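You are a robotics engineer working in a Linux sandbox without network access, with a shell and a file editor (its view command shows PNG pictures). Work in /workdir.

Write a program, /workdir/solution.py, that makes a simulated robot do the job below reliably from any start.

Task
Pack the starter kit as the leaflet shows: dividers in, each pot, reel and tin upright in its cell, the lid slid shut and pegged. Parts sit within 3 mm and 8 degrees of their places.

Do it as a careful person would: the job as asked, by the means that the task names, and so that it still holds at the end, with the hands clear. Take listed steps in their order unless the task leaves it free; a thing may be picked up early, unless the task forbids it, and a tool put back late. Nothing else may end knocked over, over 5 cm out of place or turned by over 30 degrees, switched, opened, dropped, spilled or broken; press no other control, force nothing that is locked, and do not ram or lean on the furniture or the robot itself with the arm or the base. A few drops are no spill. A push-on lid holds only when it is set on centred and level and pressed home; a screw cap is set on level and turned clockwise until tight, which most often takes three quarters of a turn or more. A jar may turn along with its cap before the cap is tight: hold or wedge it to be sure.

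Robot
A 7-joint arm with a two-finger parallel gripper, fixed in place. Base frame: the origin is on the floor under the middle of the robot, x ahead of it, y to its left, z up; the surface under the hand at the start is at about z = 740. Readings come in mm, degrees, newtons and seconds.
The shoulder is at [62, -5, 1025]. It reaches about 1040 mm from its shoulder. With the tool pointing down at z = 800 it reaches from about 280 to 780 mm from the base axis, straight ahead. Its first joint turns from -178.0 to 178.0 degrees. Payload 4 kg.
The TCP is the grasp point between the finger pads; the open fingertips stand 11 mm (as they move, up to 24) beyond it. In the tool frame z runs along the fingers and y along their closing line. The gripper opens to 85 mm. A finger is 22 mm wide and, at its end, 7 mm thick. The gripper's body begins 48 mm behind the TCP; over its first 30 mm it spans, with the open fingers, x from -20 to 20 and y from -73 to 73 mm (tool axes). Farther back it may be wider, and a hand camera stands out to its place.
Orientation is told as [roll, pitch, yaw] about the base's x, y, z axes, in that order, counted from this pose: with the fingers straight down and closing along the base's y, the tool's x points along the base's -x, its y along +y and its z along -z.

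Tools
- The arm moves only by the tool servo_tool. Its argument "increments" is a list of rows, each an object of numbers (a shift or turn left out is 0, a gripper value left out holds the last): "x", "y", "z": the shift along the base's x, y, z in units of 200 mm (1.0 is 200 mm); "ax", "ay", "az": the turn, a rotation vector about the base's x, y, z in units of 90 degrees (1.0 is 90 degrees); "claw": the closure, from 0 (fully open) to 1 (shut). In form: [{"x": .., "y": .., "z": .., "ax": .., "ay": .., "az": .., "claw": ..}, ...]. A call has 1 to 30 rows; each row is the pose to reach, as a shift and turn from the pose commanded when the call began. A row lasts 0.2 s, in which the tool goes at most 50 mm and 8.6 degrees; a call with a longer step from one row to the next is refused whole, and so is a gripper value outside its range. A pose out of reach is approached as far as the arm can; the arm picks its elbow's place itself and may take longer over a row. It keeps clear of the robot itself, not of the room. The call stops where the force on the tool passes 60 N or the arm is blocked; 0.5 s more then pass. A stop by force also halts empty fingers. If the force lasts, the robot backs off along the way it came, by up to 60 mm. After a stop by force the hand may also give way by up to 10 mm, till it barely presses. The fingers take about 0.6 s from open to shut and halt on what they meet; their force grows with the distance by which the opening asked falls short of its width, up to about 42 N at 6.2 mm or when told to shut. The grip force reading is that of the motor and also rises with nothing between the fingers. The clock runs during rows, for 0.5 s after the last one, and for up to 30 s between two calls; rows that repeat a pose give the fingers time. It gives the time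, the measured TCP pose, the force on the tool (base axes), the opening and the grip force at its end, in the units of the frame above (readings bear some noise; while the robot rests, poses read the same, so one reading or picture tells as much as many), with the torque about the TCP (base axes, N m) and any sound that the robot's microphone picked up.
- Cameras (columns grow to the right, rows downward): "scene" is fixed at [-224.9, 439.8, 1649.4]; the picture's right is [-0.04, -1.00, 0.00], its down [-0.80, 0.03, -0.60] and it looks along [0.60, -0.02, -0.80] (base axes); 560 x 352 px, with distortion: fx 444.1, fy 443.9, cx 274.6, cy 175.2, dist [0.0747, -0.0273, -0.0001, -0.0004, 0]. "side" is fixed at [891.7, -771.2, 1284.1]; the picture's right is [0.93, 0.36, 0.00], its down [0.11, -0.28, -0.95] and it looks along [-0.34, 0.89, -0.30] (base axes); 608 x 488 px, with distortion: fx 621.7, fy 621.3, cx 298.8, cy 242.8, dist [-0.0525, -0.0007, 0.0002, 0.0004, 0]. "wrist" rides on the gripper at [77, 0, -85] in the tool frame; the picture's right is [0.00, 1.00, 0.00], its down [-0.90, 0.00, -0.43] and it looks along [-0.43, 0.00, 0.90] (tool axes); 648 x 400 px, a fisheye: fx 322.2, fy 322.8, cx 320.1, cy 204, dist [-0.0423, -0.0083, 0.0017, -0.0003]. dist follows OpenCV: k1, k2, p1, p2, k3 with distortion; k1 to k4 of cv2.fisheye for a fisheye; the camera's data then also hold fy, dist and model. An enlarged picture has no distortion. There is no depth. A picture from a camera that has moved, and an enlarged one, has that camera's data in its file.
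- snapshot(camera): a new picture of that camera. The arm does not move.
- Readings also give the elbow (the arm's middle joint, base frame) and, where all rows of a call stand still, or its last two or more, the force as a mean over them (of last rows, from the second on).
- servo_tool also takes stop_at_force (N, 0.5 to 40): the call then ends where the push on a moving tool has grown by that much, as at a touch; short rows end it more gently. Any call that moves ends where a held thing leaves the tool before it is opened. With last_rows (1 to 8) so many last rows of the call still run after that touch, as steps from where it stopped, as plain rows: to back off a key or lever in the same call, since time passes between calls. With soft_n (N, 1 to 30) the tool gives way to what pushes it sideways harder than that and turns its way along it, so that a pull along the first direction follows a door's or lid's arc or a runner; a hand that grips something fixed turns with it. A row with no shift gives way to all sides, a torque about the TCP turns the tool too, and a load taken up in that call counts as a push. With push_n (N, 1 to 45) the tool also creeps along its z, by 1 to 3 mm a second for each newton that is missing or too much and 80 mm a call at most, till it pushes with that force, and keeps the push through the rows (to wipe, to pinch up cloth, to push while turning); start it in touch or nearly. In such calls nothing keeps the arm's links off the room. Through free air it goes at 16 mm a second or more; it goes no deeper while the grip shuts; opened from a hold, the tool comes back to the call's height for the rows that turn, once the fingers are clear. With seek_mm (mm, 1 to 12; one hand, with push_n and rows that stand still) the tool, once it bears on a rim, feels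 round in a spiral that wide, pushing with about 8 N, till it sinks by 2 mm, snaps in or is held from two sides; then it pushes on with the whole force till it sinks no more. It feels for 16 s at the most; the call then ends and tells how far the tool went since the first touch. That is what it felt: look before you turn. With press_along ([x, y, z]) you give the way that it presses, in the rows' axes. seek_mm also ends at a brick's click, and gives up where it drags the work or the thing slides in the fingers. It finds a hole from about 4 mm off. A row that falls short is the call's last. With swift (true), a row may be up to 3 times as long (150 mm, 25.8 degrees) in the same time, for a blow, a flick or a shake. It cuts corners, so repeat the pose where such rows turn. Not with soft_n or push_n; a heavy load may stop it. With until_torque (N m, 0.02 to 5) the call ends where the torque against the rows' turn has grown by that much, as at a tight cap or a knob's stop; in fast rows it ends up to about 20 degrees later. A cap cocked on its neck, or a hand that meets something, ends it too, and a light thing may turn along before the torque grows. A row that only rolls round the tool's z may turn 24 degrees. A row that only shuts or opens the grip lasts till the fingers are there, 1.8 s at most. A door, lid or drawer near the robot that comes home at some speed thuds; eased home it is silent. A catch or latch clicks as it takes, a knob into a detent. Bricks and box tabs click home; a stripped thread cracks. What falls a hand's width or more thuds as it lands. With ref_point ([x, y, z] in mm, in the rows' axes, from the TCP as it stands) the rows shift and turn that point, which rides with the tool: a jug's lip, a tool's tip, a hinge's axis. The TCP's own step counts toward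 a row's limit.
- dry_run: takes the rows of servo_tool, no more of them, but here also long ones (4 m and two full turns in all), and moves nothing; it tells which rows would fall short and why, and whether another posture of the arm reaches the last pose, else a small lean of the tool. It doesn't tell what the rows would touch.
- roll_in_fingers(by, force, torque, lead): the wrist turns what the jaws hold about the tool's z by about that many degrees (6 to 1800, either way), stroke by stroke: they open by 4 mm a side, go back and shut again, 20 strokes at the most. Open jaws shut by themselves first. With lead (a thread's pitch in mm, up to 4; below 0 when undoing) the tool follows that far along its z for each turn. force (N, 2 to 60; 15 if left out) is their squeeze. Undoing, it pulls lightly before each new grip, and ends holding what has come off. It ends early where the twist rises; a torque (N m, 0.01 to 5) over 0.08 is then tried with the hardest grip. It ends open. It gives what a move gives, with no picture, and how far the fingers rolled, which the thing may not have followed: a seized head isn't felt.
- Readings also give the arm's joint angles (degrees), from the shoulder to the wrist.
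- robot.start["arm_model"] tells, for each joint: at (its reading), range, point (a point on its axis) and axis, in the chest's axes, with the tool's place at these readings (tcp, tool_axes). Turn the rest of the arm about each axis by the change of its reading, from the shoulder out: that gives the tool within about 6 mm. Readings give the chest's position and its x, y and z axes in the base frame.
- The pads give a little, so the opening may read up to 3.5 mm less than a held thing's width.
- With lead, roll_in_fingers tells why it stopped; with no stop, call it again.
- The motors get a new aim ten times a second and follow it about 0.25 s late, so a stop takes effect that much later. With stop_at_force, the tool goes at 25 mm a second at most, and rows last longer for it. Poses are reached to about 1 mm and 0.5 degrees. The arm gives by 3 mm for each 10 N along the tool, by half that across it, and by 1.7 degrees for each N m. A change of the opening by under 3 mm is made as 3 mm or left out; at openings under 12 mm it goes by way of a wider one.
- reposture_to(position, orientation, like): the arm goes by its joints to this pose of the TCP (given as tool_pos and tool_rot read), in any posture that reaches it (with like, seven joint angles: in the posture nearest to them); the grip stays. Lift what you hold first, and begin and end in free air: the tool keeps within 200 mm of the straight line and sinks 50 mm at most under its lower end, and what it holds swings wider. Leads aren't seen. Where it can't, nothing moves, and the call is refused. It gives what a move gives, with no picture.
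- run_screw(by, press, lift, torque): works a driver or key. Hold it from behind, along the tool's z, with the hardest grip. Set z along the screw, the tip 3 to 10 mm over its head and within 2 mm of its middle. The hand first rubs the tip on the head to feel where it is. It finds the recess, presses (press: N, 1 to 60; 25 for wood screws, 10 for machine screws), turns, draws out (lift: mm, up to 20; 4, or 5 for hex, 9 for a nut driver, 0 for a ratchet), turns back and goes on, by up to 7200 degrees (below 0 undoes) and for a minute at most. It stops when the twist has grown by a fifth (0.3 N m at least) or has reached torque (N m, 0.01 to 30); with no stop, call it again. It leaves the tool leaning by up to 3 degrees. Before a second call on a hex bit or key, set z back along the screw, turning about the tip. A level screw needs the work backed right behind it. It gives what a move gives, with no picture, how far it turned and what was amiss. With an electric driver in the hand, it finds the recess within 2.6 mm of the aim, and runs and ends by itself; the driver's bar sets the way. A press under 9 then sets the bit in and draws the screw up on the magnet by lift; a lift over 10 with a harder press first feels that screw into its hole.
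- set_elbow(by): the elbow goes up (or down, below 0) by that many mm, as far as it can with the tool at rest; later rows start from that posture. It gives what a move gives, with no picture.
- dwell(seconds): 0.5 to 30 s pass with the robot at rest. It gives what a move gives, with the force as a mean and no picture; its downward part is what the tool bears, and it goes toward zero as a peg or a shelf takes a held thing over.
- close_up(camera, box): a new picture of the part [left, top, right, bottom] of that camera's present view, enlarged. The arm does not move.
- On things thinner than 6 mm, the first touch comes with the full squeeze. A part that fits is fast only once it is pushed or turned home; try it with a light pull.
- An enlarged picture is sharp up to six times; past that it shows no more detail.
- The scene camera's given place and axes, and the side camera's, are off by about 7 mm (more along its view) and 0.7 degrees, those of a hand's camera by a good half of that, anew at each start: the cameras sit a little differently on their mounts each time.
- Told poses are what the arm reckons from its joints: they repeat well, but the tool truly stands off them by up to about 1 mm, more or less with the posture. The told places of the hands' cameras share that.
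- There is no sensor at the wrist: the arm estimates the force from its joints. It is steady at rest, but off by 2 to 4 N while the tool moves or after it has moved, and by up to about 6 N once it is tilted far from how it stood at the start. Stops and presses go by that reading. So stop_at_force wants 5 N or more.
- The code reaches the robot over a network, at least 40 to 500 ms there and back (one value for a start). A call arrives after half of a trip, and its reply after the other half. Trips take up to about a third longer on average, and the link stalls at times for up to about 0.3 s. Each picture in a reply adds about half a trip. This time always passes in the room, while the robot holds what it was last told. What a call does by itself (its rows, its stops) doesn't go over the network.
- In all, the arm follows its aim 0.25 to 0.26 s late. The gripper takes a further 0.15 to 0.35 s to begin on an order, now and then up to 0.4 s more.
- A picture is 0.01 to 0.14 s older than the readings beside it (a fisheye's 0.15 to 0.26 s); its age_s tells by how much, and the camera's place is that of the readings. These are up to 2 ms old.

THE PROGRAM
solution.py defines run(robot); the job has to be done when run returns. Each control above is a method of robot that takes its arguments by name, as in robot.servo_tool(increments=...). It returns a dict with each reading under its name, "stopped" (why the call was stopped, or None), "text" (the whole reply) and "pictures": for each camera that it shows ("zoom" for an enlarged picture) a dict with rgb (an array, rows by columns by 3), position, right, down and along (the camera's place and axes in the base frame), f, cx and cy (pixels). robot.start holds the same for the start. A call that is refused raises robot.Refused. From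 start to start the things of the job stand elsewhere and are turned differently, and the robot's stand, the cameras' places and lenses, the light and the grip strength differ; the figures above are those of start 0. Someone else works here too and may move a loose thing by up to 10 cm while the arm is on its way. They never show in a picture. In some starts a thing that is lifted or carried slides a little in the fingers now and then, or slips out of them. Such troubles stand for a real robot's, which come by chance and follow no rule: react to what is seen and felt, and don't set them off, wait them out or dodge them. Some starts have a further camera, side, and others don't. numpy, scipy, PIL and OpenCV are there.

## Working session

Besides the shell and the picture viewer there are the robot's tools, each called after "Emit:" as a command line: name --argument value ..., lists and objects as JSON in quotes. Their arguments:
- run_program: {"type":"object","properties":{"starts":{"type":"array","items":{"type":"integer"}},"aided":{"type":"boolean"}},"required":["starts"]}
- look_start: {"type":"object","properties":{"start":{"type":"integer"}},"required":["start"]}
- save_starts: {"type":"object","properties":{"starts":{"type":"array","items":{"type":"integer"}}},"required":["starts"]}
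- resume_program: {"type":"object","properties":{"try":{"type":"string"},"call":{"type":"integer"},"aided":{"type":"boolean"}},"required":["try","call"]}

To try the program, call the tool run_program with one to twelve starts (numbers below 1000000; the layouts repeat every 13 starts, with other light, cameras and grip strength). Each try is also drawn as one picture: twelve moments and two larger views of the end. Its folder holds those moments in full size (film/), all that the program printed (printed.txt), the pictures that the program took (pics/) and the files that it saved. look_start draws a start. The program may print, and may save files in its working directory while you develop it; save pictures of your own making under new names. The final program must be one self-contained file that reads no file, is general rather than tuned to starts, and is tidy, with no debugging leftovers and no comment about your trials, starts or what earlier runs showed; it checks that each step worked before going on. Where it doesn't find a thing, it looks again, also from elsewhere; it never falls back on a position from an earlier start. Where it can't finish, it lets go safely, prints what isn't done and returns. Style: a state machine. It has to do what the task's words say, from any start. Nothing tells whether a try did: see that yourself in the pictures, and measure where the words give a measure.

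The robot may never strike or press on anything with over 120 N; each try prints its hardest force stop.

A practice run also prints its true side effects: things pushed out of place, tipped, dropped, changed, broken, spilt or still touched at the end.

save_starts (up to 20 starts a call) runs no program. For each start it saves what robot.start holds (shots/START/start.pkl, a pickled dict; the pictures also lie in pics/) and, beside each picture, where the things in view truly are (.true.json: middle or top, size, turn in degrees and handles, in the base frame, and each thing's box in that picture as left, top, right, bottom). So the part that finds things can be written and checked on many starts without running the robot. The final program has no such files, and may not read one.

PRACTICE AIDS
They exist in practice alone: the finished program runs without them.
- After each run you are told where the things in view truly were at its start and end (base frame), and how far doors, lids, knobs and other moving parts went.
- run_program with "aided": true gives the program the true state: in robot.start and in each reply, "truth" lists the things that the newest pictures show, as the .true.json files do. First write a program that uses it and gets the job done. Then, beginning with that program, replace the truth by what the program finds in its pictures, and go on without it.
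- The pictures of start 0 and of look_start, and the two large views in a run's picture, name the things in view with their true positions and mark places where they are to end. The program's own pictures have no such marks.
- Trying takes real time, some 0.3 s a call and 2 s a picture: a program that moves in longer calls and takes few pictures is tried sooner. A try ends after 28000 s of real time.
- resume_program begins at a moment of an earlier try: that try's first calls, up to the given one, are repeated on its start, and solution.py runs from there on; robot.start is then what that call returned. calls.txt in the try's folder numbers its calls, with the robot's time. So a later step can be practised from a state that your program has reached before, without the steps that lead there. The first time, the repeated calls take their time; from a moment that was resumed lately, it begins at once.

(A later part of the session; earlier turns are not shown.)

```bash
cd /workdir && cat src/d_view.py src/e_shapes.py
```

```text
# ---------------------------------------------------------------- pictures

TABLE = 740.0
CAMERA = Pose((77, 0, -85), turn(-25.5 * Y) @ turn(90 * Z))


def overshoot(beyond):
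    """Distance to a body (below 0 inside it), from the distances beyond its faces."""
    return np.linalg.norm(np.maximum(beyond, 0), axis=-1) + np.minimum(beyond.max(-1), 0)


class Solid:
    """A cuboid between two corners of a frame."""

    def __init__(self, low, high, pose=Pose()):
        self.low, self.high, self.pose = np.array(low, float), np.array(high, float), pose

    def placed(self, pose):
        return Solid(self.low, self.high, pose @ self.pose)

    def hides(self, eye, points, slack=0.3):
        """For each point: does the cuboid lie between it and the eye?"""
        into = self.pose.inv()
        eye, rays = into(eye), into(points) - into(eye)
        rays = np.where(np.abs(rays) < 1e-9, 1e-9, rays)
        a, b = (self.low + slack - eye) / rays, (self.high - slack - eye) / rays
        enter, leave = np.minimum(a, b).max(-1), np.maximum(a, b).min(-1)
        return (enter < leave) & (enter < 1) & (leave > 0)

    def distance(self, points):
        local = self.pose.inv()(points)
        return overshoot(np.maximum(self.low - local, local - self.high))

    def points(self):
        spans = [np.linspace(low, high, 2 + int((high - low) / 25)) for low, high in zip(self.low, self.high)]
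        return self.pose(list(itertools.product(*spans)))


class Column:
    """A cylinder that stands on the origin of a frame."""

    def __init__(self, radius, height, pose=Pose()):
        self.radius, self.height, self.pose = radius, height, pose

    def placed(self, pose):
        return Column(self.radius, self.height, pose @ self.pose)

    def distance(self, points):
        local = self.pose.inv()(points)
        return overshoot(np.stack([np.hypot(local[..., 0], local[..., 1]) - self.radius,
                                   np.abs(local[..., 2] - self.height / 2) - self.height / 2], -1))

    def points(self):
        return self.pose([self.radius * direction(angle) + z * Z
                          for angle in range(0, 360, 45) for z in (0, self.height)])


def finger_solids(opening):
    tip, half = tip_length(opening), opening / 2
    parts = [((-12.5, half - 1.5, tip - 39), (12.5, half + 9, tip + 1.5)),
             ((-9, half, tip - 39), (9, half + 15, tip - 3)),
             ((-10, half / 2 - 2, tip - 60), (10, half + 24, tip - 38)),
             ((-18, 0, -70), (18, max(half + 30, 60), tip - 58))]
    return [Solid(low, high, level((0, 0, 0), yaw)) for low, high in parts for yaw in (0, 180)]


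class View:
    """An enlarged picture of the hand camera. Its colours are scaled so that the table is grey."""

    def __init__(self, picture, hand, opening):
        left, _, right = np.linalg.svd(np.c_[picture["right"], picture["down"], picture["along"]])
        self.told = self.camera = Pose(picture["position"], left @ right)
        self.focal, self.centre = picture["f"], np.array([picture["cx"], picture["cy"]])
        self.image = picture["rgb"].astype(np.float32)
        self.hand = hand
        self.fingers = [solid.placed(hand) for solid in finger_solids(opening)]

    def table_colour(self):
        pixels = self.image.reshape(-1, 3)[::7]
        green = pixels[(pixels[:, 1] > 1.08 * pixels[:, 0]) & (pixels[:, 1] > 0.95 * pixels[:, 2])
                       & (pixels[:, 1] > 60) & (pixels[:, 1] < 250)]
        return green / green[:, 1:2]

    def balance(self, table_colour):
        self.image /= table_colour.astype(np.float32)

    def correct(self, mount):
        self.camera = self.told.nudged(mount)

    def project(self, points, camera=None):
        local = (camera or self.camera).inv()(points)
        return self.centre + self.focal * local[..., :2] / np.maximum(local[..., 2:], 1e-3)

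    def rays(self, pixels):
        flat = (np.asarray(pixels, float) - self.centre) / self.focal
        return unit(np.concatenate([flat, np.ones_like(flat[..., :1])], -1) @ self.camera.R.T)

    def sees(self, points, solids=(), border=3):
        pixels = self.project(points)
        seen = ((pixels > border) & (pixels < np.array(self.image.shape[1::-1]) - 1 - border)).all(-1)
        for solid in [*self.fingers, *solids]:
            seen[seen] = ~solid.hides(self.camera.p, points[seen])
        return seen

    def sample(self, pixels):
        grid = np.clip(pixels, -1e4, 1e4).astype(np.float32)
        return cv2.remap(self.image, grid, None, cv2.INTER_LINEAR, borderMode=cv2.BORDER_REPLICATE)


# What changes from the inner side of an edge to its outer side, as weights of red, green and blue.
ANY = (0.0, 0.0, 0.0)
DARKER = (-0.33, -0.33, -0.33)
LIGHTER = (0.33, 0.33, 0.33)
GREENER = (-1.0, 1.0, 0.0)
BLUER = (-0.7, 0.0, 0.7)


def edge(a, b, outward, change, spacing=4.0):
    """Sample points of a straight edge: rows of place, direction, outward direction and change."""
    a, b = np.array(a, float), np.array(b, float)
    count = max(3, int(np.linalg.norm(b - a) / spacing))
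    places = a + np.outer((np.arange(count) + 0.5) / count, b - a)
    return np.c_[places, np.tile([*unit(b - a), *outward, *change], (count, 1))]


def ring(centre, radius, change, count=36):
    out = np.array([direction(angle) for angle in np.arange(count) * 360 / count])
    return np.c_[centre + radius * out, np.cross(Z, out), out, np.tile(change, (count, 1))]


class Sighting:
    """The contrast across the visible edges of a shape in one view, around where they are expected."""

    def __init__(self, view, shape, pose, reach, solids=()):
        rows = shape.edges(pose.inv()(view.camera.p))
        solids = [*solids, *(solid.placed(pose) for solid in shape.solids)]
        rows = rows[view.sees(pose(rows[:, :3]), solids)]
        self.view, self.places, self.rows = view, rows[:, :3], rows
        if not len(rows):
            return
        self.pixels = view.project(pose(self.places))
        along = unit(view.project(pose(self.places + 0.1 * rows[:, 3:6])) - self.pixels)
        outward = view.project(pose(self.places + 0.1 * rows[:, 6:9])) - self.pixels
        self.normals = along[:, ::-1] * [-1, 1]
        self.normals *= np.where((self.normals * outward).sum(1) < 0, -1, 1)[:, None]
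        self.scale = view.focal / np.median(view.camera.inv()(pose(self.places))[:, 2])
        blur = float(np.clip(0.18 * self.scale, 0.8, 2.0))
        self.offsets = np.arange(-1, 1.001, 1 / np.ceil(2 * (reach * self.scale + 3 * blur)))
        self.offsets *= len(self.offsets) // 2 / 2
        across = self.pixels[:, None] + self.offsets[:, None] * self.normals[:, None]
        colours = np.mean([view.sample(across + k * blur * along[:, None]) for k in range(-2, 3)], 0)
        slope = gaussian_filter1d(colours, 2 * blur, axis=1, order=1, mode="nearest") * 7 * blur
        slope /= gaussian_filter1d(colours.mean(2), 10 * blur, axis=1, mode="nearest")[..., None] + 15
        grey = slope.mean(2, keepdims=True)
        plain = np.linalg.norm(0.3 * grey + (slope - grey), axis=2)
        change = rows[:, None, 9:]
        self.contrast = np.where(change.any(2), (slope * change).sum(2), plain)

    def shifts(self, pose, camera=None):
        """How far the samples move across their edges, in pixels, with the shape at this pose."""
        return ((self.view.project(pose(self.places), camera) - self.pixels) * self.normals).sum(1)

    def match(self, spread):
        """Per sample: the best edge's offset in pixels, and a weight from 0 (none found) to 1."""
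        c = self.contrast
        peaks = np.where((c[:, 1:-1] > c[:, :-2]) & (c[:, 1:-1] >= c[:, 2:]), c[:, 1:-1], 0).clip(0)
        near = np.exp(-0.5 * (self.offsets[1:-1] / (spread * self.scale + 0.5)) ** 2)
        best = (peaks * near).argmax(1) + 1
        index = np.arange(len(c))
        before, top, after = (c[index, best + k] for k in (-1, 0, 1))
        fine = 0.25 * (before - after) / np.minimum(before - 2 * top + after, -1e-9)
        weight = np.clip((peaks[index, best - 1] - 0.025) / 0.075, 0, 1)
        return self.offsets[best] + fine.clip(-0.5, 0.5), weight


MOUNT_PLAY = np.array([2.0, 2.0, 2.0, 0.25, 0.25, 0.25])


def flat(shift, twist=0.0):
    """The play of a thing that stays on its support: along its three axes, then about them."""
    return np.array([shift, shift, 0, 0, 0, twist], float)


def search(shape, pose, views, play, solids=()):
    """The pose within the play at which the shape's edges meet the most contrast."""
    free = np.flatnonzero(play)
    count = (41, 31, 21, 11, 7, 5)[len(free) - 1]
    grid = np.array(list(itertools.product(np.linspace(-1, 1, count), repeat=len(free))))
    score = -0.01 * (grid ** 2).sum(1)
    for view in views:
        s = Sighting(view, shape, pose, 1.5 * play[:3].max() + 1.5 * play[3:].max(), solids)
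        if len(s.places) > 3:
            slopes = np.array([s.shifts(pose.nudged(0.01 * play * np.eye(6)[axis])) for axis in free]) / 0.01
            blur = 1 + 2 * int(2 * np.abs(slopes).max(0).mean() / count)
            contrast = maximum_filter(s.contrast.clip(0, 0.1) + 0.1 * s.contrast.clip(0, 0.5), (1, blur))
            index = np.rint(2 * (grid @ slopes - s.offsets[0])).astype(int).clip(0, len(s.offsets) - 1)
            score += contrast[np.arange(len(contrast)), index].sum(1)
    six = np.zeros(6)
    six[free] = grid[score.argmax()] * play[free]
    return pose.nudged(six)


def fit(shape, start, views, play, reach=1.5, solids=(), mount=None):
    """Moves the shape within its play till its edges lie on those in the views.

    Returns the pose and the share of its edges that were found. A mount that is given is fitted too.
    """
    play = np.r_[play, MOUNT_PLAY * (mount is not None)]
    free = np.flatnonzero(play)
    stiffness = 1 / play[free] ** 2
    state = np.r_[np.zeros(6), np.zeros(6) if mount is None else mount]
    for spread in [reach / 2 ** k for k in range(6) if reach / 2 ** k > 0.6] + [0.6, 0.4]:
        sightings = [Sighting(view, shape, start.nudged(state), 2 * spread, solids) for view in views]
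        sightings = [s for s in sightings if len(s.places) > 3]
        if not sightings:
            return start, 0.0
        offsets, weights = np.hstack([s.match(spread) for s in sightings])
        scales = np.concatenate([np.full(len(s.places), s.scale) for s in sightings])

        def misses(x):
            """In mm, across the edges."""
            shifts = [s.shifts(start.nudged(x), None if mount is None else s.view.told.nudged(x[6:]))
                      for s in sightings]
            return (np.concatenate(shifts) - offsets) / scales

        if len(free):
            miss, step = misses(state), np.zeros(len(free))
            slopes = np.array([misses(state + 0.01 * np.eye(12)[axis]) - miss for axis in free]).T / 0.01
            for width in spread * np.array([2, 1, 0.7, 0.5, 0.35, 0.35]):
                weighted = slopes.T * weights / (1 + ((miss + slopes @ step) / width) ** 2) ** 2
                step = -np.linalg.solve(weighted @ slopes + np.diag(stiffness),
                                        weighted @ miss + stiffness * state[free])
            state[free] += step
        if mount is not None:
            mount[:] = state[6:]
            for view in views:
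                view.correct(mount)
    return start.nudged(state), float(np.mean(weights * (np.abs(misses(state)) < 0.3 + 0.7 / scales)))


def locate(shape, pose, views, play, solids=()):
    return fit(shape, search(shape, pose, views, play, solids), views, play, solids=solids)


# ---------------------------------------------------------------- the parts

def outline(solid, eye, change, crease=None, spacing=4.0):
    """The edges round a cuboid as seen from the eye; with crease also those within its outline."""
    rows, corners = [], np.array([solid.low, solid.high])
    for (a, b, c), high_b, high_c in itertools.product(((0, 1, 2), (1, 0, 2), (2, 0, 1)), (0, 1), (0, 1)):
        ends = corners.copy()
        ends[:, b], ends[:, c] = corners[high_b, b], corners[high_c, c]
        faces = [np.eye(3)[b] * (2 * high_b - 1), np.eye(3)[c] * (2 * high_c - 1)]
        shown = [face for face in faces if face @ (eye - ends[0]) > 0]
        hidden = [face for face in faces if face @ (eye - ends[0]) <= 0]
        gap = min(spacing, (ends[1, a] - ends[0, a]) / 5)
        if len(shown) == 1:
            rows.append(edge(*ends, hidden[0], change, gap))
        elif len(shown) == 2 and crease is not None and shown[1][2] > 0:
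            rows.append(edge(*ends, shown[0], crease, gap))
    return rows


def round_outline(radius, low, high, eye, change):
    """The outline of a cylinder about z as seen from the eye."""
    rows = []
    for z, outer in ((low, eye[2] < low), (high, eye[2] > high)):
        rim = ring(z * Z, radius, change, 48)
        facing = (rim[:, 6:9] * (eye - rim[:, :3])).sum(1) > 0
        rows.append(rim[facing != outer])
    if np.hypot(*eye[:2]) > 1.3 * radius:
        spread = np.degrees(np.arccos(radius / np.hypot(*eye[:2])))
        for out in (direction(heading(eye) + spread), direction(heading(eye) - spread)):
            rows.append(edge(radius * out + low * Z, radius * out + high * Z, out, change, 2.0))
    return rows


class Box:
    """Origin on the table under its middle; x points to the open end with the peg hole."""
    RIM, LEDGE, FLOOR = 63.0, 52.0, 8.0
    HOLE = np.array([110.5, 0.0, LEDGE])
    OUTSIDE = Solid((-121.5, -61, 0), (121.5, 61, RIM))
    solids = [Solid((-121.5, 52, 0), (95.5, 61, RIM)), Solid((-121.5, -61, 0), (95.5, -52, RIM)),
              Solid((90, 56, 0), (121.5, 61, RIM)), Solid((90, -61, 0), (121.5, -56, RIM)),
              Solid((-121.5, -61, 0), (-116.5, 61, RIM)), Solid((-121.5, -61, 0), (-112.5, 61, LEDGE)),
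              Solid((99.5, -61, 0), (121.5, 61, LEDGE))]

    @classmethod
    def edges(cls, eye):
        rows = [edge((-121.5, -58, cls.RIM), (-121.5, 58, cls.RIM), -X, GREENER if eye[0] > -121 else DARKER),
                edge((-116.5, -50, cls.RIM), (-116.5, 50, cls.RIM), X, DARKER, 8),
                edge((-112.5, -50, cls.LEDGE), (-112.5, 50, cls.LEDGE), X, DARKER),
                edge((99.5, -50, cls.LEDGE), (99.5, 50, cls.LEDGE), -X, DARKER),
                edge((121.5, -53, cls.LEDGE), (121.5, 53, cls.LEDGE), X, GREENER if eye[0] < 121 else DARKER)]
        for side in (1, -1):
            rows.append(edge((-113, side * 52, cls.RIM), (92, side * 52, cls.RIM), -side * Y, DARKER, 6))
            rows.append(edge((-118, side * 61, cls.RIM), (118, side * 61, cls.RIM), side * Y,
                             GREENER if side * eye[1] < 64 else DARKER))
            if side * eye[1] > 70:
                rows.append(edge((-118, side * 61, 0), (118, side * 61, 0), side * Y, GREENER, 8))
        return np.vstack(rows)


class Rack:
    """Origin on the table under its middle; x runs along its slots."""
    solids = [Solid((-40, -70, 0), (40, 70, 5))]
    slots = [Pose((0, y, 5)) for y in (-54, -18, 18, 54)]

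    @classmethod
    def edges(cls, eye):
        return np.vstack(outline(cls.solids[0], eye, LIGHTER))


class Divider:
    """Origin in the middle of its lower edge; x runs along it. The long one has notches on top."""
    HEIGHT = 28.0
    centre = 14 * Z

    def __init__(self, length, notches=(), change=GREENER, inner=0.0):
        self.length, self.notches, self.change, self.inner = length, notches, change, inner
        self.bulk = self.solids = [Solid((-length / 2, -2, 0), (length / 2, 2, self.HEIGHT))]

    def over_wood(self):
        return Divider(self.length, self.notches, ANY)

    def ends_only(self):
        return Divider(self.length, self.notches, self.change, self.length / 2 - 6)

    def edges(self, eye):
        rows = np.vstack(outline(self.bulk[0], eye, self.change, self.change))
        for x in self.notches:
            rows = rows[(np.abs(rows[:, 0] - x) > 6) | (rows[:, 2] < 20)]
        return rows[np.abs(rows[:, 0]) >= self.inner]


class Pot:
    """A pot, reel or tin. Origin in the middle of its foot."""
    radius, waist = 19.0, 20.0
    centre = waist * Z
    solids = []

    def __init__(self, name, flanks=True):
        self.name, self.flanks, self.is_reel = name, flanks, "reel" in name
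        self.colour, self.height = ("white", 38.0) if "tin" in name else (name.split()[0], 40.0)
        self.bulk = [Column(self.radius, self.height)]

    def top_only(self):
        return Pot(self.name, False)

    def edges(self, eye):
        rounding = 0.0 if self.is_reel else 1.3
        if not self.flanks:
            return ring((self.height - rounding) * Z, self.radius, ANY, 48)
        return np.vstack(round_outline(self.radius, rounding, self.height - rounding, eye, ANY))


class ReelHole:
    """What tells the white reel from the tin."""
    solids = []

    @staticmethod
    def edges(eye):
        return ring(40 * Z, 4, LIGHTER, 16)


class Lid:
    """Origin in the middle of its underside; x points to the end with the ring."""
    NOSE, HALF_WIDTH = -119.0, 55.5
    RING = np.array([108.0, 0.0, 4.0])
    centre = 14 * Z
    solids = [Solid((-24, -6.3, 4), (24, 6.3, 22.5))]
    bulk = [Solid((NOSE, -HALF_WIDTH, 0), (-NOSE, HALF_WIDTH, 5)), Solid((-25, -7, 4), (25, 7, 24))]

    def edges(self, eye):
        rows = outline(self.solids[0], eye, GREENER) + [ring(self.RING, 7, BLUER, 16)]
        for inset, change in ((0, LIGHTER), (2.8, DARKER)):
            nose, tail, side = -113 + inset, 119 - inset, 54.5 - inset
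            rows += [edge((nose, -50, 4), (nose, 50, 4), -X, change),
                     edge((tail, -50, 4), (tail, 50, 4), X, change),
                     edge((-108, side, 4), (114, side, 4), Y, change),
                     edge((-108, -side, 4), (114, -side, 4), -Y, change)]
        return np.vstack(rows)


class Peg:
    """Origin on the tip of its shaft; z runs to its head."""
    radius, waist, height = 8.0, 22.5, 32.0
    centre = 25 * Z
    solids = []
    bulk = [Column(3, 18), Column(radius, 14, Pose(18 * Z))]

    def edges(self, eye):
        return np.vstack(round_outline(self.radius, 18, 30.8, eye, BLUER) + round_outline(3, 1.5, 17, eye, ANY))


class Part:
    """A thing to pack. home is its place in the box, pose where it was last seen (None if lost)."""

    def __init__(self, name, shape, home):
        self.name, self.shape, self.home = name, shape, home
        self.pose, self.packed, self.troubles = None, False, 0


def kit_parts():
    """The parts and their places, in the order of the leaflet."""
    parts = [Part("long divider", Divider(211, (-54, 0, 54)), level((-6.5, 0, Box.FLOOR)))]
    parts += [Part("short divider", Divider(103), level((x, 0, Box.FLOOR), 90)) for x in (-60.5, -6.5, 47.5)]
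    rows = {27: ("purple pot", "green pot", "yellow pot", "red pot"),
            -27: ("clasp tin", "blue reel", "white reel", "pink pot")}
    parts += [Part(name, Pot(name), level((x, y, Box.FLOOR)))
              for y, names in rows.items() for x, name in zip((74.5, 20.5, -33.5, -87.5), names)]
    return parts + [Part("lid", Lid(), level((2.5, 0, Box.LEDGE))), Part("peg", Peg(), level(Box.HOLE - 14 * Z))]
```

```bash
cd /workdir && cat src/f_scene.py src/g_find.py src/h_hand.py
```

```text
# ---------------------------------------------------------------- what is known of the table

RACK = Solid((-40, -70, 0), (40, 70, 13))
PEG_BLOCK = Solid((-20, -20, 0), (20, 20, 22))
LEAFLET = Solid((-210, 0, 0), (210, 297, 1), Pose(R=turn(63 * X)))


def hand_balls(opening):
    """The hand as rows of a point in the tool frame and a radius."""
    tip, half = tip_length(opening), opening / 2
    finger = [(x, half + y, tip - z, 0) for x in (-11, 0, 11) for y in (0, 7.5) for z in (0, 12, 24, 37)]
    finger += [(x, half + 13, tip - z, 0) for x in (-7.3, 0, 7.3) for z in (6, 16, 26, 37)]
    finger += [(x, y, z, 13) for x in (-7, 7) for y, z in
               ((half + 10, tip - 50), (half / 2 + 36, tip / 2 - 52), (half / 4 + 50, -62))]
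    body = [(0, 0, -z, 41) for z in (88, 120)] + [(0, 0, -z, 48) for z in (160, 200, 250, 310)]
    body += [(89, y, -95, 25) for y in (-12, 12)] + [(66, y, -150, 27) for y in (-22, 22)]
    body += [(-41, y, -z, 20) for y in (-12, 12) for z in (90, 110)]
    return np.vstack([finger, np.array(finger) * [1, -1, 1, 1], body])


def bulk_balls(bulk, pose=Pose()):
    points = pose(np.vstack([body.points() for body in bulk]))
    return np.c_[points, np.zeros(len(points))]


def tips_above(pose, opening, z):
    """The hand's pose, raised as far as needed to keep the fingertips above z."""
    corners = [(x, y * (opening / 2 + 7.5), tip_length(opening)) for x in (-11, 11) for y in (-1, 1)]
    return pose.raised(max(0.0, z - pose(corners)[:, 2].min()))


def clearance(poses, balls, bodies):
    """For each pose, the least gap between the balls and the bodies (or the table, for all but points)."""
    points = np.array([pose(balls[:, :3]) for pose in poses])
    gaps = np.where(balls[:, 3] > 0, points[..., 2] - TABLE, np.inf)
    for body in bodies:
        gaps = np.minimum(gaps, body.distance(points))
    return (gaps - balls[:, 3]).min(1)


class Scene:
    """Where the things were last seen."""

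    def __init__(self):
        self.parts = kit_parts()
        self.dividers, self.pots, (self.lid, self.peg) = self.parts[:4], self.parts[4:-2], self.parts[-2:]
        self.box = self.rack = self.peg_block = self.leaflet = self.table = None

    def move_box(self, pose):
        for part in self.parts:
            if part.packed:
                part.pose = pose @ self.box.inv() @ part.pose
        self.box = pose

    def obstacles(self, but=()):
        """All known bodies but those of the given parts; Box stands for the box with what is packed."""
        bodies = [] if self.table is None else [self.table]
        for solid, pose in ((RACK, self.rack), (PEG_BLOCK, self.peg_block), (LEAFLET, self.leaflet)):
            if pose is not None:
                bodies.append(solid.placed(pose))
        if self.box is not None and Box not in but:
            bodies += [solid.placed(self.box) for solid in Box.solids]
        for part in self.parts:
            if part.pose is not None and part not in but and not (part.packed and Box in but):
                bodies += [body.placed(part.pose) for body in part.shape.bulk]
        return bodies

    def room(self, points, but=()):
        """For points on the table: how far it is to the nearest thing or to the table's edge."""
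        gaps = self.table.margin(points)
        for body in self.obstacles(but):
            gaps = np.minimum(gaps, body.distance(points + 3 * Z))
        return gaps if Box in but else np.minimum(gaps, Box.OUTSIDE.placed(self.box).distance(points + 3 * Z))


# ---------------------------------------------------------------- finding things

# Colours as the logarithms of red / green and blue / green, counted from grey.
GREY = np.array([0.2, 0.18])
HUES = {"table": (-0.2, -0.18), "wood": (0.3, -0.43), "brass": (0.17, -0.75), "red": (1.15, 0.0),
        "yellow": (0.3, -1.2), "green": (-0.58, -0.66), "purple": (0.36, 0.78), "pink": (0.95, 0.35),
        "blue": (-0.38, 0.72)}


def ramp(value, low, high):
    return np.clip((value - low) / (high - low), 0, 1)


def colour_masks(view):
    """For each named colour a picture of how much each pixel has it, from 0 to 1."""
    logs = np.log(cv2.GaussianBlur(view.image, (0, 0), 0.8) + 6 * np.exp([GREY[0], 0, GREY[1]], dtype=np.float32))
    chroma = (logs[..., ::2] - logs[..., 1:2] - GREY).astype(np.float32)
    masks = {}
    for name, hue in HUES.items():
        size = np.hypot(*hue)
        along, across = chroma @ hue / size, np.abs(chroma @ (hue[1], -hue[0])) / size
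        low = 0.25 if name == "table" else 0.45
        masks[name] = (ramp(along / size, low, low + 0.2) * ramp(along / size, 2.1, 1.7)
                       * ramp(across - 0.07 * along, 0.11, 0.05))
    light = logs[..., 1] - np.median(logs[..., 1][masks["table"] >= masks["table"].max() - 0.1])
    grey = ramp(np.linalg.norm(chroma, axis=2), 0.16, 0.09)
    around = cv2.medianBlur((40 * light + 128).clip(0, 255).astype(np.uint8), 15) / 40 - 3.2
    masks["table"] *= ramp(light, -1.5, -1.2)
    masks["other"] = 1 - masks["table"]
    masks["white"] = grey * ramp(light, -0.8, -0.4)
    masks["dark"] = ramp(light, -0.5, -0.8) * (1 - masks["table"])
    masks["line"] = ramp(around - light, 0.08, 0.3) * ramp(around, -1.0, -0.6)
    return {name: mask.astype(np.float32) for name, mask in masks.items()}


def patch(x, y, weight=1.0, hole=None):
    """A piece of a template: a rectangle (ranges x and y) that adds its mean, without an inner one."""
    def inside(u, v, x, y):
        return (x[0] <= u) & (u <= x[1]) & (y[0] <= v) & (v <= y[1])
    return weight, lambda u, v: inside(u, v, x, y) & ~(inside(u, v, *hole) if hole else np.False_)


def frame(x, y, width, weight=1.0):
    return patch((-x - width, x + width), (-y - width, y + width), weight, ((-x, x), (-y, y)))


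def band(inner, outer, weight=1.0):
    return weight, lambda u, v: (inner <= np.hypot(u, v)) & (np.hypot(u, v) <= outer)


class Chart:
    """Views laid on level planes over a grid round a point, for finding things by their colours."""

    def __init__(self, views, middle, span=1300.0, cell=2.5):
        self.views, self.cell = views, cell
        self.masks = [colour_masks(view) for view in views]
        steps = np.arange(-span / 2, span / 2, cell)
        self.grid = np.stack(np.meshgrid(middle[0] + steps, middle[1] + steps, [TABLE]), -1)[:, :, 0]
        self.hide([])
        self.inside = np.ones(self.grid.shape[:2], bool)

    def hide(self, solids):
        """Leaves out the pixels in which the fingers or these solids stand before the table."""
        self.clear = []
        for view in self.views:
            height, width = view.image.shape[:2]
            rays = view.rays(np.stack(np.meshgrid(np.arange(2, width, 4), np.arange(2, height, 4)), -1))
            points = view.camera.p + rays * (view.camera.p[2] - TABLE) / np.maximum(-rays[..., 2:], 0.2)
            self.clear.append(cv2.resize(view.sees(points, solids, 0).astype(np.float32), (width, height)))

    def layers(self, colour, height):
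        """Per view: the colour's mask on the plane at this height over the table, and where it is seen."""
        for view, masks, clear in zip(self.views, self.masks, self.clear):
            pixels = view.project(self.grid + height * Z).clip(-1e4, 1e4).astype(np.float32)
            yield (cv2.remap(picture, pixels, None, cv2.INTER_LINEAR) for picture in (masks[colour] * clear, clear))

    def layer(self, colour, height):
        total, count = np.sum([list(pair) for pair in self.layers(colour, height)], 0)
        return total / np.maximum(count, 0.5) * self.inside

    def away_from(self, bodies, gap, height=3.0):
        """The cells that lie farther than the gap from all of the bodies."""
        points = self.grid[1::3, 1::3] + height * Z
        gaps = np.min([body.distance(points) for body in bodies] + [np.full(points.shape[:2], 1e3)], 0)
        return cv2.resize(gaps, self.grid.shape[1::-1]) > gap

    def find(self, layer, template, size, yaws=(0,), count=1, apart=30.0):
        """The best matches of a template of this radius, as (score, pose on the table)."""
        steps = np.arange(-int(size / self.cell), int(size / self.cell) + 1) * self.cell
        offsets = np.stack(np.meshgrid(steps, steps, [0.0]), -1)[:, :, 0]
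        scores = []
        for yaw in yaws:
            u, v, _ = np.moveaxis(offsets @ turn(yaw * Z), -1, 0)
            kernel = sum(weight * piece(u, v) / piece(u, v).sum() for weight, piece in template)
            scores.append(cv2.filter2D(layer.astype(np.float32), -1, kernel, borderType=cv2.BORDER_CONSTANT))
        best, which, found = np.max(scores, 0), np.argmax(scores, 0), []
        for _ in range(count):
            index = np.unravel_index(best.argmax(), best.shape)
            found.append((float(best[index]), level(self.grid[index], yaws[which[index]])))
            best[np.linalg.norm(self.grid - self.grid[index], axis=2) < apart] = -9
        return found


class Table:
    """The table top as far as it was seen: its outline, its bare parts and the walls behind it."""

    def __init__(self, chart, shoulder):
        self.corner, self.cell = chart.grid[0, 0], chart.cell
        bare = np.max([next(pair) for pair in chart.layers("table", 0)], 0) > 0.5
        solid = cv2.morphologyEx(bare.astype(np.uint8), cv2.MORPH_OPEN, np.ones((9, 9), np.uint8))
        _, labels, stats, _ = cv2.connectedComponentsWithStats(solid)
        areas = np.r_[0, stats[1:, cv2.CC_STAT_AREA]]
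        if areas.max() * self.cell ** 2 < 300 ** 2:
            raise Trouble("the table was not found")
        hull = cv2.convexHull(cv2.findNonZero((areas[labels] > areas.max() / 8).astype(np.uint8)))
        self.inside = cv2.fillConvexPoly(np.zeros_like(solid), hull, 1) > 0
        self.bare = cv2.morphologyEx(bare.astype(np.uint8), cv2.MORPH_CLOSE, np.ones((4, 4), np.uint8)) > 0
        corners = chart.grid[tuple(cv2.approxPolyDP(hull, 3, True)[:, 0, ::-1].T)]
        normals = unit(np.cross(Z, np.roll(corners, -1, 0) - corners))
        normals *= np.sign(((corners.mean(0) - corners) * normals).sum(1))[:, None]
        self.walls = [(corner, normal) for corner, normal in zip(corners, normals) if (shoulder - corner) @ normal > 250]
        self.margins = None

    def distance(self, points):
        """To the nearest wall."""
        return np.min([(points - corner) @ normal for corner, normal in self.walls]
                      + [np.full(points.shape[:-1], np.inf)], 0)

    def account_for(self, chart, bodies):
        """What is known to stand on the table doesn't count as clutter, nor does what it hides."""
        free = (self.bare | ~chart.away_from(bodies, 35)) & self.inside
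        self.margins = self.cell * cv2.distanceTransform(free.astype(np.uint8), cv2.DIST_L2, 5)

    def margin(self, points):
        """To the table's edge or the nearest clutter."""
        index = np.rint((points - self.corner)[..., :2] / self.cell).astype(int).clip(0, len(self.margins) - 1)
        return self.margins[index[..., 1], index[..., 0]]


def best_fit(shape, poses, views, play, solids=()):
    """Of several guesses the one that fits the views best, as (pose, share)."""
    return max((locate(shape, pose, views, play, solids) for pose in poses), key=lambda found: found[1])


class Survey:
    """Finds the things on the table in a sweep of wide views, and enters them in the scene."""

    def __init__(self, scene, views, middle, shoulder):
        self.scene, self.views, self.shoulder = scene, views, shoulder
        self.chart = Chart(views, middle)
        scene.table = Table(self.chart, shoulder)
        self.chart.inside = scene.table.inside
        self.facing = heading(middle - shoulder)
        self.find_leaflet()
        self.find_box()

    def find_leaflet(self):
        template = [patch((-205, 205), (5, 60)), patch((-230, 230), (-30, -5), -1),
                    patch((-250, -225), (0, 15), -0.2), patch((225, 250), (0, 15), -0.2)]
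        (score, pose), = self.chart.find(self.chart.layer("other", 0), template, 260, self.facing - np.arange(30, 151, 2.5))
        print('leaflet %.2f' % score, pose.p, pose.yaw)  #D
        if score > 0.6:
            self.scene.leaflet = pose
        if self.scene.leaflet is not None:
            self.chart.hide([LEAFLET.placed(self.scene.leaflet)])

    def find_box(self):
        template = [frame(110, 50, 10), frame(132, 72, 15, -0.7)]
        found = self.chart.find(self.chart.layer("wood", 60), template, 175, range(0, 180, 4), 2, 150)
        pose, share = best_fit(Box, [pose @ end for _, pose in found for end in ENDS], self.views, flat(10, 4))
        print('found box', [round(score, 2) for score, _ in found], '%.2f' % share, err(pose, 'kit box'))  #D
        if share < 0.3:
            raise Trouble("the box was not found")
        self.scene.move_box(pose)

    def find_parts(self):
        scene = self.scene
        for part in scene.parts:
            part.pose = part.pose if part.packed else None
        self.find_pots()
        self.find_rack()
        self.find_dividers()
        self.find_lid()
        self.find_peg()
        self.find_peg_block()
        scene.table.account_for(self.chart, [Box.OUTSIDE.placed(scene.box), *scene.obstacles()[1:]])

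    def free_layer(self, colour, height, gap=2.0):
        """The layer without the things that are known by now."""
        return self.chart.layer(colour, height) * self.chart.away_from(self.scene.obstacles()[1:], gap, height)

    def find_pots(self):
        scene = self.scene
        walls = [solid.placed(scene.box) for solid in Box.solids]
        for colour in dict.fromkeys(part.shape.colour for part in scene.pots):
            wanted = [part for part in scene.pots if part.shape.colour == colour and not part.packed]
            if not wanted:
                continue
            packed = [body.placed(part.pose) for part in scene.pots if part.packed for body in part.shape.bulk]
            layer = self.chart.layer(colour, 42) * self.chart.away_from(packed, 5, 42)
            found = []
            for score, pose in self.chart.find(layer, [band(0, 17), band(24, 30, -0.8)], 32, count=len(wanted) + 1):
                boxed = Box.OUTSIDE.placed(scene.box).distance(pose.p + 3 * Z) < 0
                pose, share = locate(wanted[0].shape.top_only(), pose.raised(boxed * Box.FLOOR), self.views, flat(8), walls)
                print('found', colour, '%.2f %.2f' % (score, share), err(pose, wanted[0].name) if share > .4 else '')  #D
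                if score > 0.35 and share > 0.5:
                    found.append((score * share, pose))
            poses = [pose for _, pose in sorted(found, key=lambda entry: -entry[0])[:len(wanted)]]
            if len(wanted) > 1:
                holes = [fit(ReelHole, pose, self.views, flat(0), 0.5)[1] for pose in poses]
                print('holes', holes)  #D
                poses = [poses[index] for index in np.argsort(holes)]
                wanted.sort(key=lambda part: part.shape.is_reel != (len(poses) == 1 and holes[0] > 0.4))
            for part, pose in zip(wanted, poses):
                part.pose = pose

    def find_rack(self):
        self.scene.rack, before = None, self.scene.rack
        found = self.chart.find(self.free_layer("dark", 8) * self.chart.away_from([Box.OUTSIDE.placed(self.scene.box)], 0),
                                [patch((-38, 38), (-68, 68)), frame(46, 76, 10, -0.8)], 105, range(0, 180, 4), 2, 120)
        pose, share = best_fit(Rack, [pose for _, pose in found], self.views, flat(6, 4))
        print('found rack', [round(score, 2) for score, _ in found], '%.2f' % share, err(pose, 'divider rack'))  #D
        self.scene.rack = pose if share > 0.35 else before

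    def find_dividers(self):
        """Those that stand in the rack or in their slots."""
        scene = self.scene
        slots = [] if scene.rack is None else [scene.rack @ slot for slot in Rack.slots]
        for part in scene.dividers:
            if not part.packed:
                found = [locate(part.shape, slot, self.views, np.array([15, 2, 0, 0, 0, 2])) for slot in slots]
                ends = [fit(part.shape.ends_only(), pose, self.views, flat(0), 0.5)[1] for pose, _ in found]
                print('found', part.name, np.round([share for _, share in found], 2).tolist(), np.round(ends, 2).tolist())  #D
                scores = [share * end for (_, share), end in zip(found, ends)]
                if scores and max(scores) > 0.25:
                    part.pose = found[np.argmax(scores)][0]
                    slots.pop(np.argmax(scores))

    def find_lid(self):
        part = self.scene.lid
        if part.packed:
            return
        sides = [frame(112, 50.5, 5, 1.0), patch((-22, 22), (-5, 5), 0.25), frame(100, 38, 8, -0.6), frame(122, 60, 8, -0.6)]
        found = self.chart.find(np.maximum(self.chart.layer("line", 4), self.chart.layer("dark", 12) * 0.5),
                                sides, 150, range(0, 180, 3), 3, 60)
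        guesses = [pose @ end for _, pose in found for end in ENDS] + [self.scene.box @ part.home]
        fits = [locate(part.shape, pose, self.views, flat(7, 3)) for pose in guesses]
        scores = [share + 0.5 * self.amount("brass", pose(Lid.RING + 5.5 * RIM_POINTS)) for pose, share in fits]
        pose, share = fits[np.argmax(scores)]
        print('found lid', [round(score, 2) for score, _ in found], np.round(scores, 2).tolist(), '%.2f' % share, err(pose, 'lid'), wrap(pose.yaw - true('sliding')[0]['yaw']))  #D
        part.pose = pose if share > 0.35 else None

    def amount(self, colour, points):
        """How much of the colour the views show at these points."""
        values = [masks[colour][tuple(view.project(points[view.sees(points)]).round().astype(int).T[::-1])]
                  for view, masks in zip(self.views, self.chart.masks)]
        return float(np.concatenate(values + [[0.0]]).mean())

    def find_peg(self):
        part, lid = self.scene.peg, self.scene.lid
        if part.packed:
            return
        brass = self.free_layer("brass", 10, 6) * self.chart.away_from([Box.OUTSIDE.placed(self.scene.box)], 0)
        found = self.chart.find(brass, [band(0, 7), band(15, 22, -1.0)], 24, count=4)
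        scores = [score * (0.2 + self.amount("table", pose(22 * RIM_POINTS))) for score, pose in found]
        print('found peg', np.round([score for score, _ in found], 2).tolist(), np.round(scores, 2).tolist(), found[np.argmax(scores)][1].p - true('locking')[0]['centre'])  #D
        if max(scores) > 0.2:
            part.pose = found[np.argmax(scores)][1] @ Pose(Peg.height * Z, turn(180 * X))

    def find_peg_block(self):
        self.scene.peg_block = None
        (score, pose), = self.chart.find(self.free_layer("dark", 20, 6) * self.chart.away_from([Box.OUTSIDE.placed(self.scene.box)], 0),
                                         [patch((-18, 18), (-18, 18)), frame(27, 27, 8, -1.2)], 52, range(0, 90, 6))
        print('found block %.2f' % score, err(pose, 'peg block'))  #D
        if score > 0.4:
            self.scene.peg_block = pose


# ---------------------------------------------------------------- moving, looking and gripping

CRUISE = 865.0
WIDE = (124, 0, 524, 300)
NEAR = (144, 0, 504, 300)


class Hand:
    """The arm with its camera, in the scene: moves that keep clear, looks and grips."""

    def __init__(self, robot, scene):
        self.robot, self.scene, self.arm = robot, scene, Arm(robot)
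        self.mount = np.zeros(6)
        self.table_colour = None
        self.held = self.held_width = self.grip = None

    def picture(self, window=NEAR):
        reply = self.robot.close_up(camera="wrist", box=list(window))
        view = View(reply["pictures"]["zoom"], self.arm.pose, self.arm.width)
        view.correct(self.mount)
        if self.table_colour is not None:
            view.balance(self.table_colour)
        return view

    def balls(self, opening):
        balls = hand_balls(opening)
        return balls if self.held is None else np.vstack([balls, bulk_balls(self.held.shape.bulk, self.grip)])

    def rank(self, options, opening, but=(), want=8.0, least=1.0):
        """Takes options of (cost, hand poses, anything more), adds costs for tight room and awkward reach,
        and sorts them. Those that can't be taken are left out."""
        options = [option for option in options if all(self.arm.reaches(pose) for pose in option[1])]
        if not options:
            return []
        poses = [pose for option in options for pose in option[1]]
        gaps = clearance(poses, hand_balls(opening), self.scene.obstacles([self.held, *but]))
        present = self.arm.posture(self.arm.aim)[2]
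        ranked = [(cost + max(0, want - gap) + max(map(self.arm.strain, poses))
                   + abs(self.arm.posture(poses[0])[2] - present) / 300, poses, *more)
                  for (cost, poses, *more), gap in zip(options, gaps.reshape(len(options), -1).min(1))
                  if gap >= least]
        return sorted(ranked, key=lambda option: option[0])

    def choose(self, what, options, opening, **rules):
        ranked = self.rank(options, opening, **rules)
        if not ranked:
            raise Trouble(f"no room or reach to {what}")
        return ranked[0][1:]

    def lifted(self, pose, height):
        """The pose at this height or above, drawn in as far as the arm's reach asks."""
        pose = pose.at_height(max(height, pose.p[2]))
        while self.arm.posture(pose)[0] > 724 and self.arm.radius(pose.p) > 300:
            pose = pose.shifted(-4 * direction(self.arm.azimuth(pose.p)))
        return pose

    def travel(self, goal, opening=None, height=CRUISE):
        """Goes up, round and down to the goal on the lowest way that keeps clear of all known things."""
        arm = self.arm
        balls = self.balls(max(arm.width, opening or 0))
        bodies = self.scene.obstacles([self.held])
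        ways = []
        for rise, radius in itertools.product((0, 30, 80, 160), (None, 560, 460)):
            first, last = self.lifted(arm.aim, height + rise), self.lifted(goal, height + rise)
            stops = [first, last]
            if radius:
                stops[1:1] = [pose.shifted(min(0, radius - arm.radius(pose.p)) * direction(arm.azimuth(pose.p)))
                              for pose in (first, last)]
            across = [pose for a, b in zip(stops, stops[1:]) for pose in arm.steps(a, b, 40, polar=True)]
            gaps = clearance(across, balls, bodies)
            gap = min(gaps.min(), 12) - 5 * any(arm.strain(pose) > 2.4 for pose in across)
            ways.append((gap, first, across))
            if gap >= min(12, gaps[0] - 1, gaps[-1] - 1) > 5:
                ways = ways[-1:]
                break
        gap, first, across = max(ways, key=lambda way: way[0])
        if gap < 2:
            raise Trouble("no free way")
        if opening is not None and np.linalg.norm(first.p - arm.aim.p) > 3:
            self.go(first)
        self.must(arm.follow(arm.steps(arm.aim, first, 25) + across + arm.steps(across[-1], goal, 25), opening))
        if abs(arm.joints[2]) > 25:
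            arm.raise_elbow()
        if np.linalg.norm(arm.pose.p - goal.p) > 6 or np.linalg.norm(turn_vector(arm.pose.R @ goal.R.T)) > 4:
            print('short', arm.pose.p - goal.p, turn_vector(arm.pose.R @ goal.R.T), arm.joints, arm.posture(goal))  #D
            arm.aim = arm.pose
            raise Trouble("the arm fell short of its goal")
        arm.settle()

    def must(self, arrived):
        self.check_hold()
        if not arrived:
            raise Trouble(f"stopped on the way: {self.arm.stopped}")

    def check_hold(self):
        if self.held is not None and (self.arm.width < self.held_width - 2.5
                                      or "left the tool" in (self.arm.stopped or "")):
            part, self.held = self.held, None
            part.pose = None
            raise Trouble(f"the {part.name} slipped out of the fingers")

    def go(self, *goals, step=20.0):
        self.must(self.arm.line(*goals, step=step))

    def feel(self, *goals, force=8.0, step=5.0):
        """Goes through the goals slowly. True if it met something on the way."""
        arrived = self.arm.line(*goals, step=step, stop_at_force=force)
        self.check_hold()
        return not arrived

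    def look_at(self, point, distance, opening=None, yaws=range(0, 360, 30)):
        """Takes a picture of the point from as straight above it as the arm can."""
        sight = CAMERA(distance * unit(np.array([0, -0.17, 1])))
        options = [(abs(tilt - 10) / 5, [Pose(point - hand_axes(yaw, tilt) @ sight, hand_axes(yaw, tilt))])
                   for yaw in yaws for tilt in range(-20, 70, 10)]
        (pose,), = self.choose("look", options, opening or self.arm.width, want=25, least=12)
        self.travel(pose, opening)
        return self.picture()

    def take(self, part, grasp, width, grip=None):
        """From above the grasp: goes down to it and grips the part. grip is the part's pose in the hand."""
        if self.feel(grasp, force=10, step=8):
            raise Trouble(f"met something on the way down to the {part.name}")
        self.arm.open_to(0)
        print('take', part.name, self.arm.width, (grasp.inv() @ self.arm.pose).p)  #D
        if not width - 3.5 < self.arm.width < width + 2:
            raise Trouble(f"the fingers did not close on the {part.name}")
        grip = grip or self.arm.pose.inv() @ part.pose
        self.held, self.held_width, part.packed = part, self.arm.width, False
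        self.grip = grip.shifted(-grip(part.shape.centre)[1] * Y)

    def holding_at(self, pose):
        """The pose of the hand that brings the held part to this pose."""
        return pose @ self.grip.inv()

    def release(self, play):
        part, self.held = self.held, None
        part.pose = self.arm.pose @ self.grip
        self.arm.open_to(self.arm.width + play)

    def set_down(self, pose, play):
        """Carries the held part till the hand is at the pose or the part stands, lets go and rises."""
        self.travel(self.lifted(pose, pose.p[2] + 20))
        self.feel(pose, force=7)
        self.release(play)
        self.go(self.lifted(self.arm.aim, self.arm.aim.p[2] + 35), step=12)

    def press(self, pose, force, start=10.0):
        """Presses down with shut fingers, from start above the pose. Returns how far above it they stay."""
        self.travel(pose.raised(start), opening=0, height=pose.p[2] + 45)
        self.feel(pose.raised(-force / 3 - 3), force=force, step=2)
        height = self.arm.pose.p[2] - pose.p[2]
        print('press', height, self.arm.force, self.arm.stopped)  #D
        self.go(pose.raised(45))
        return height
```

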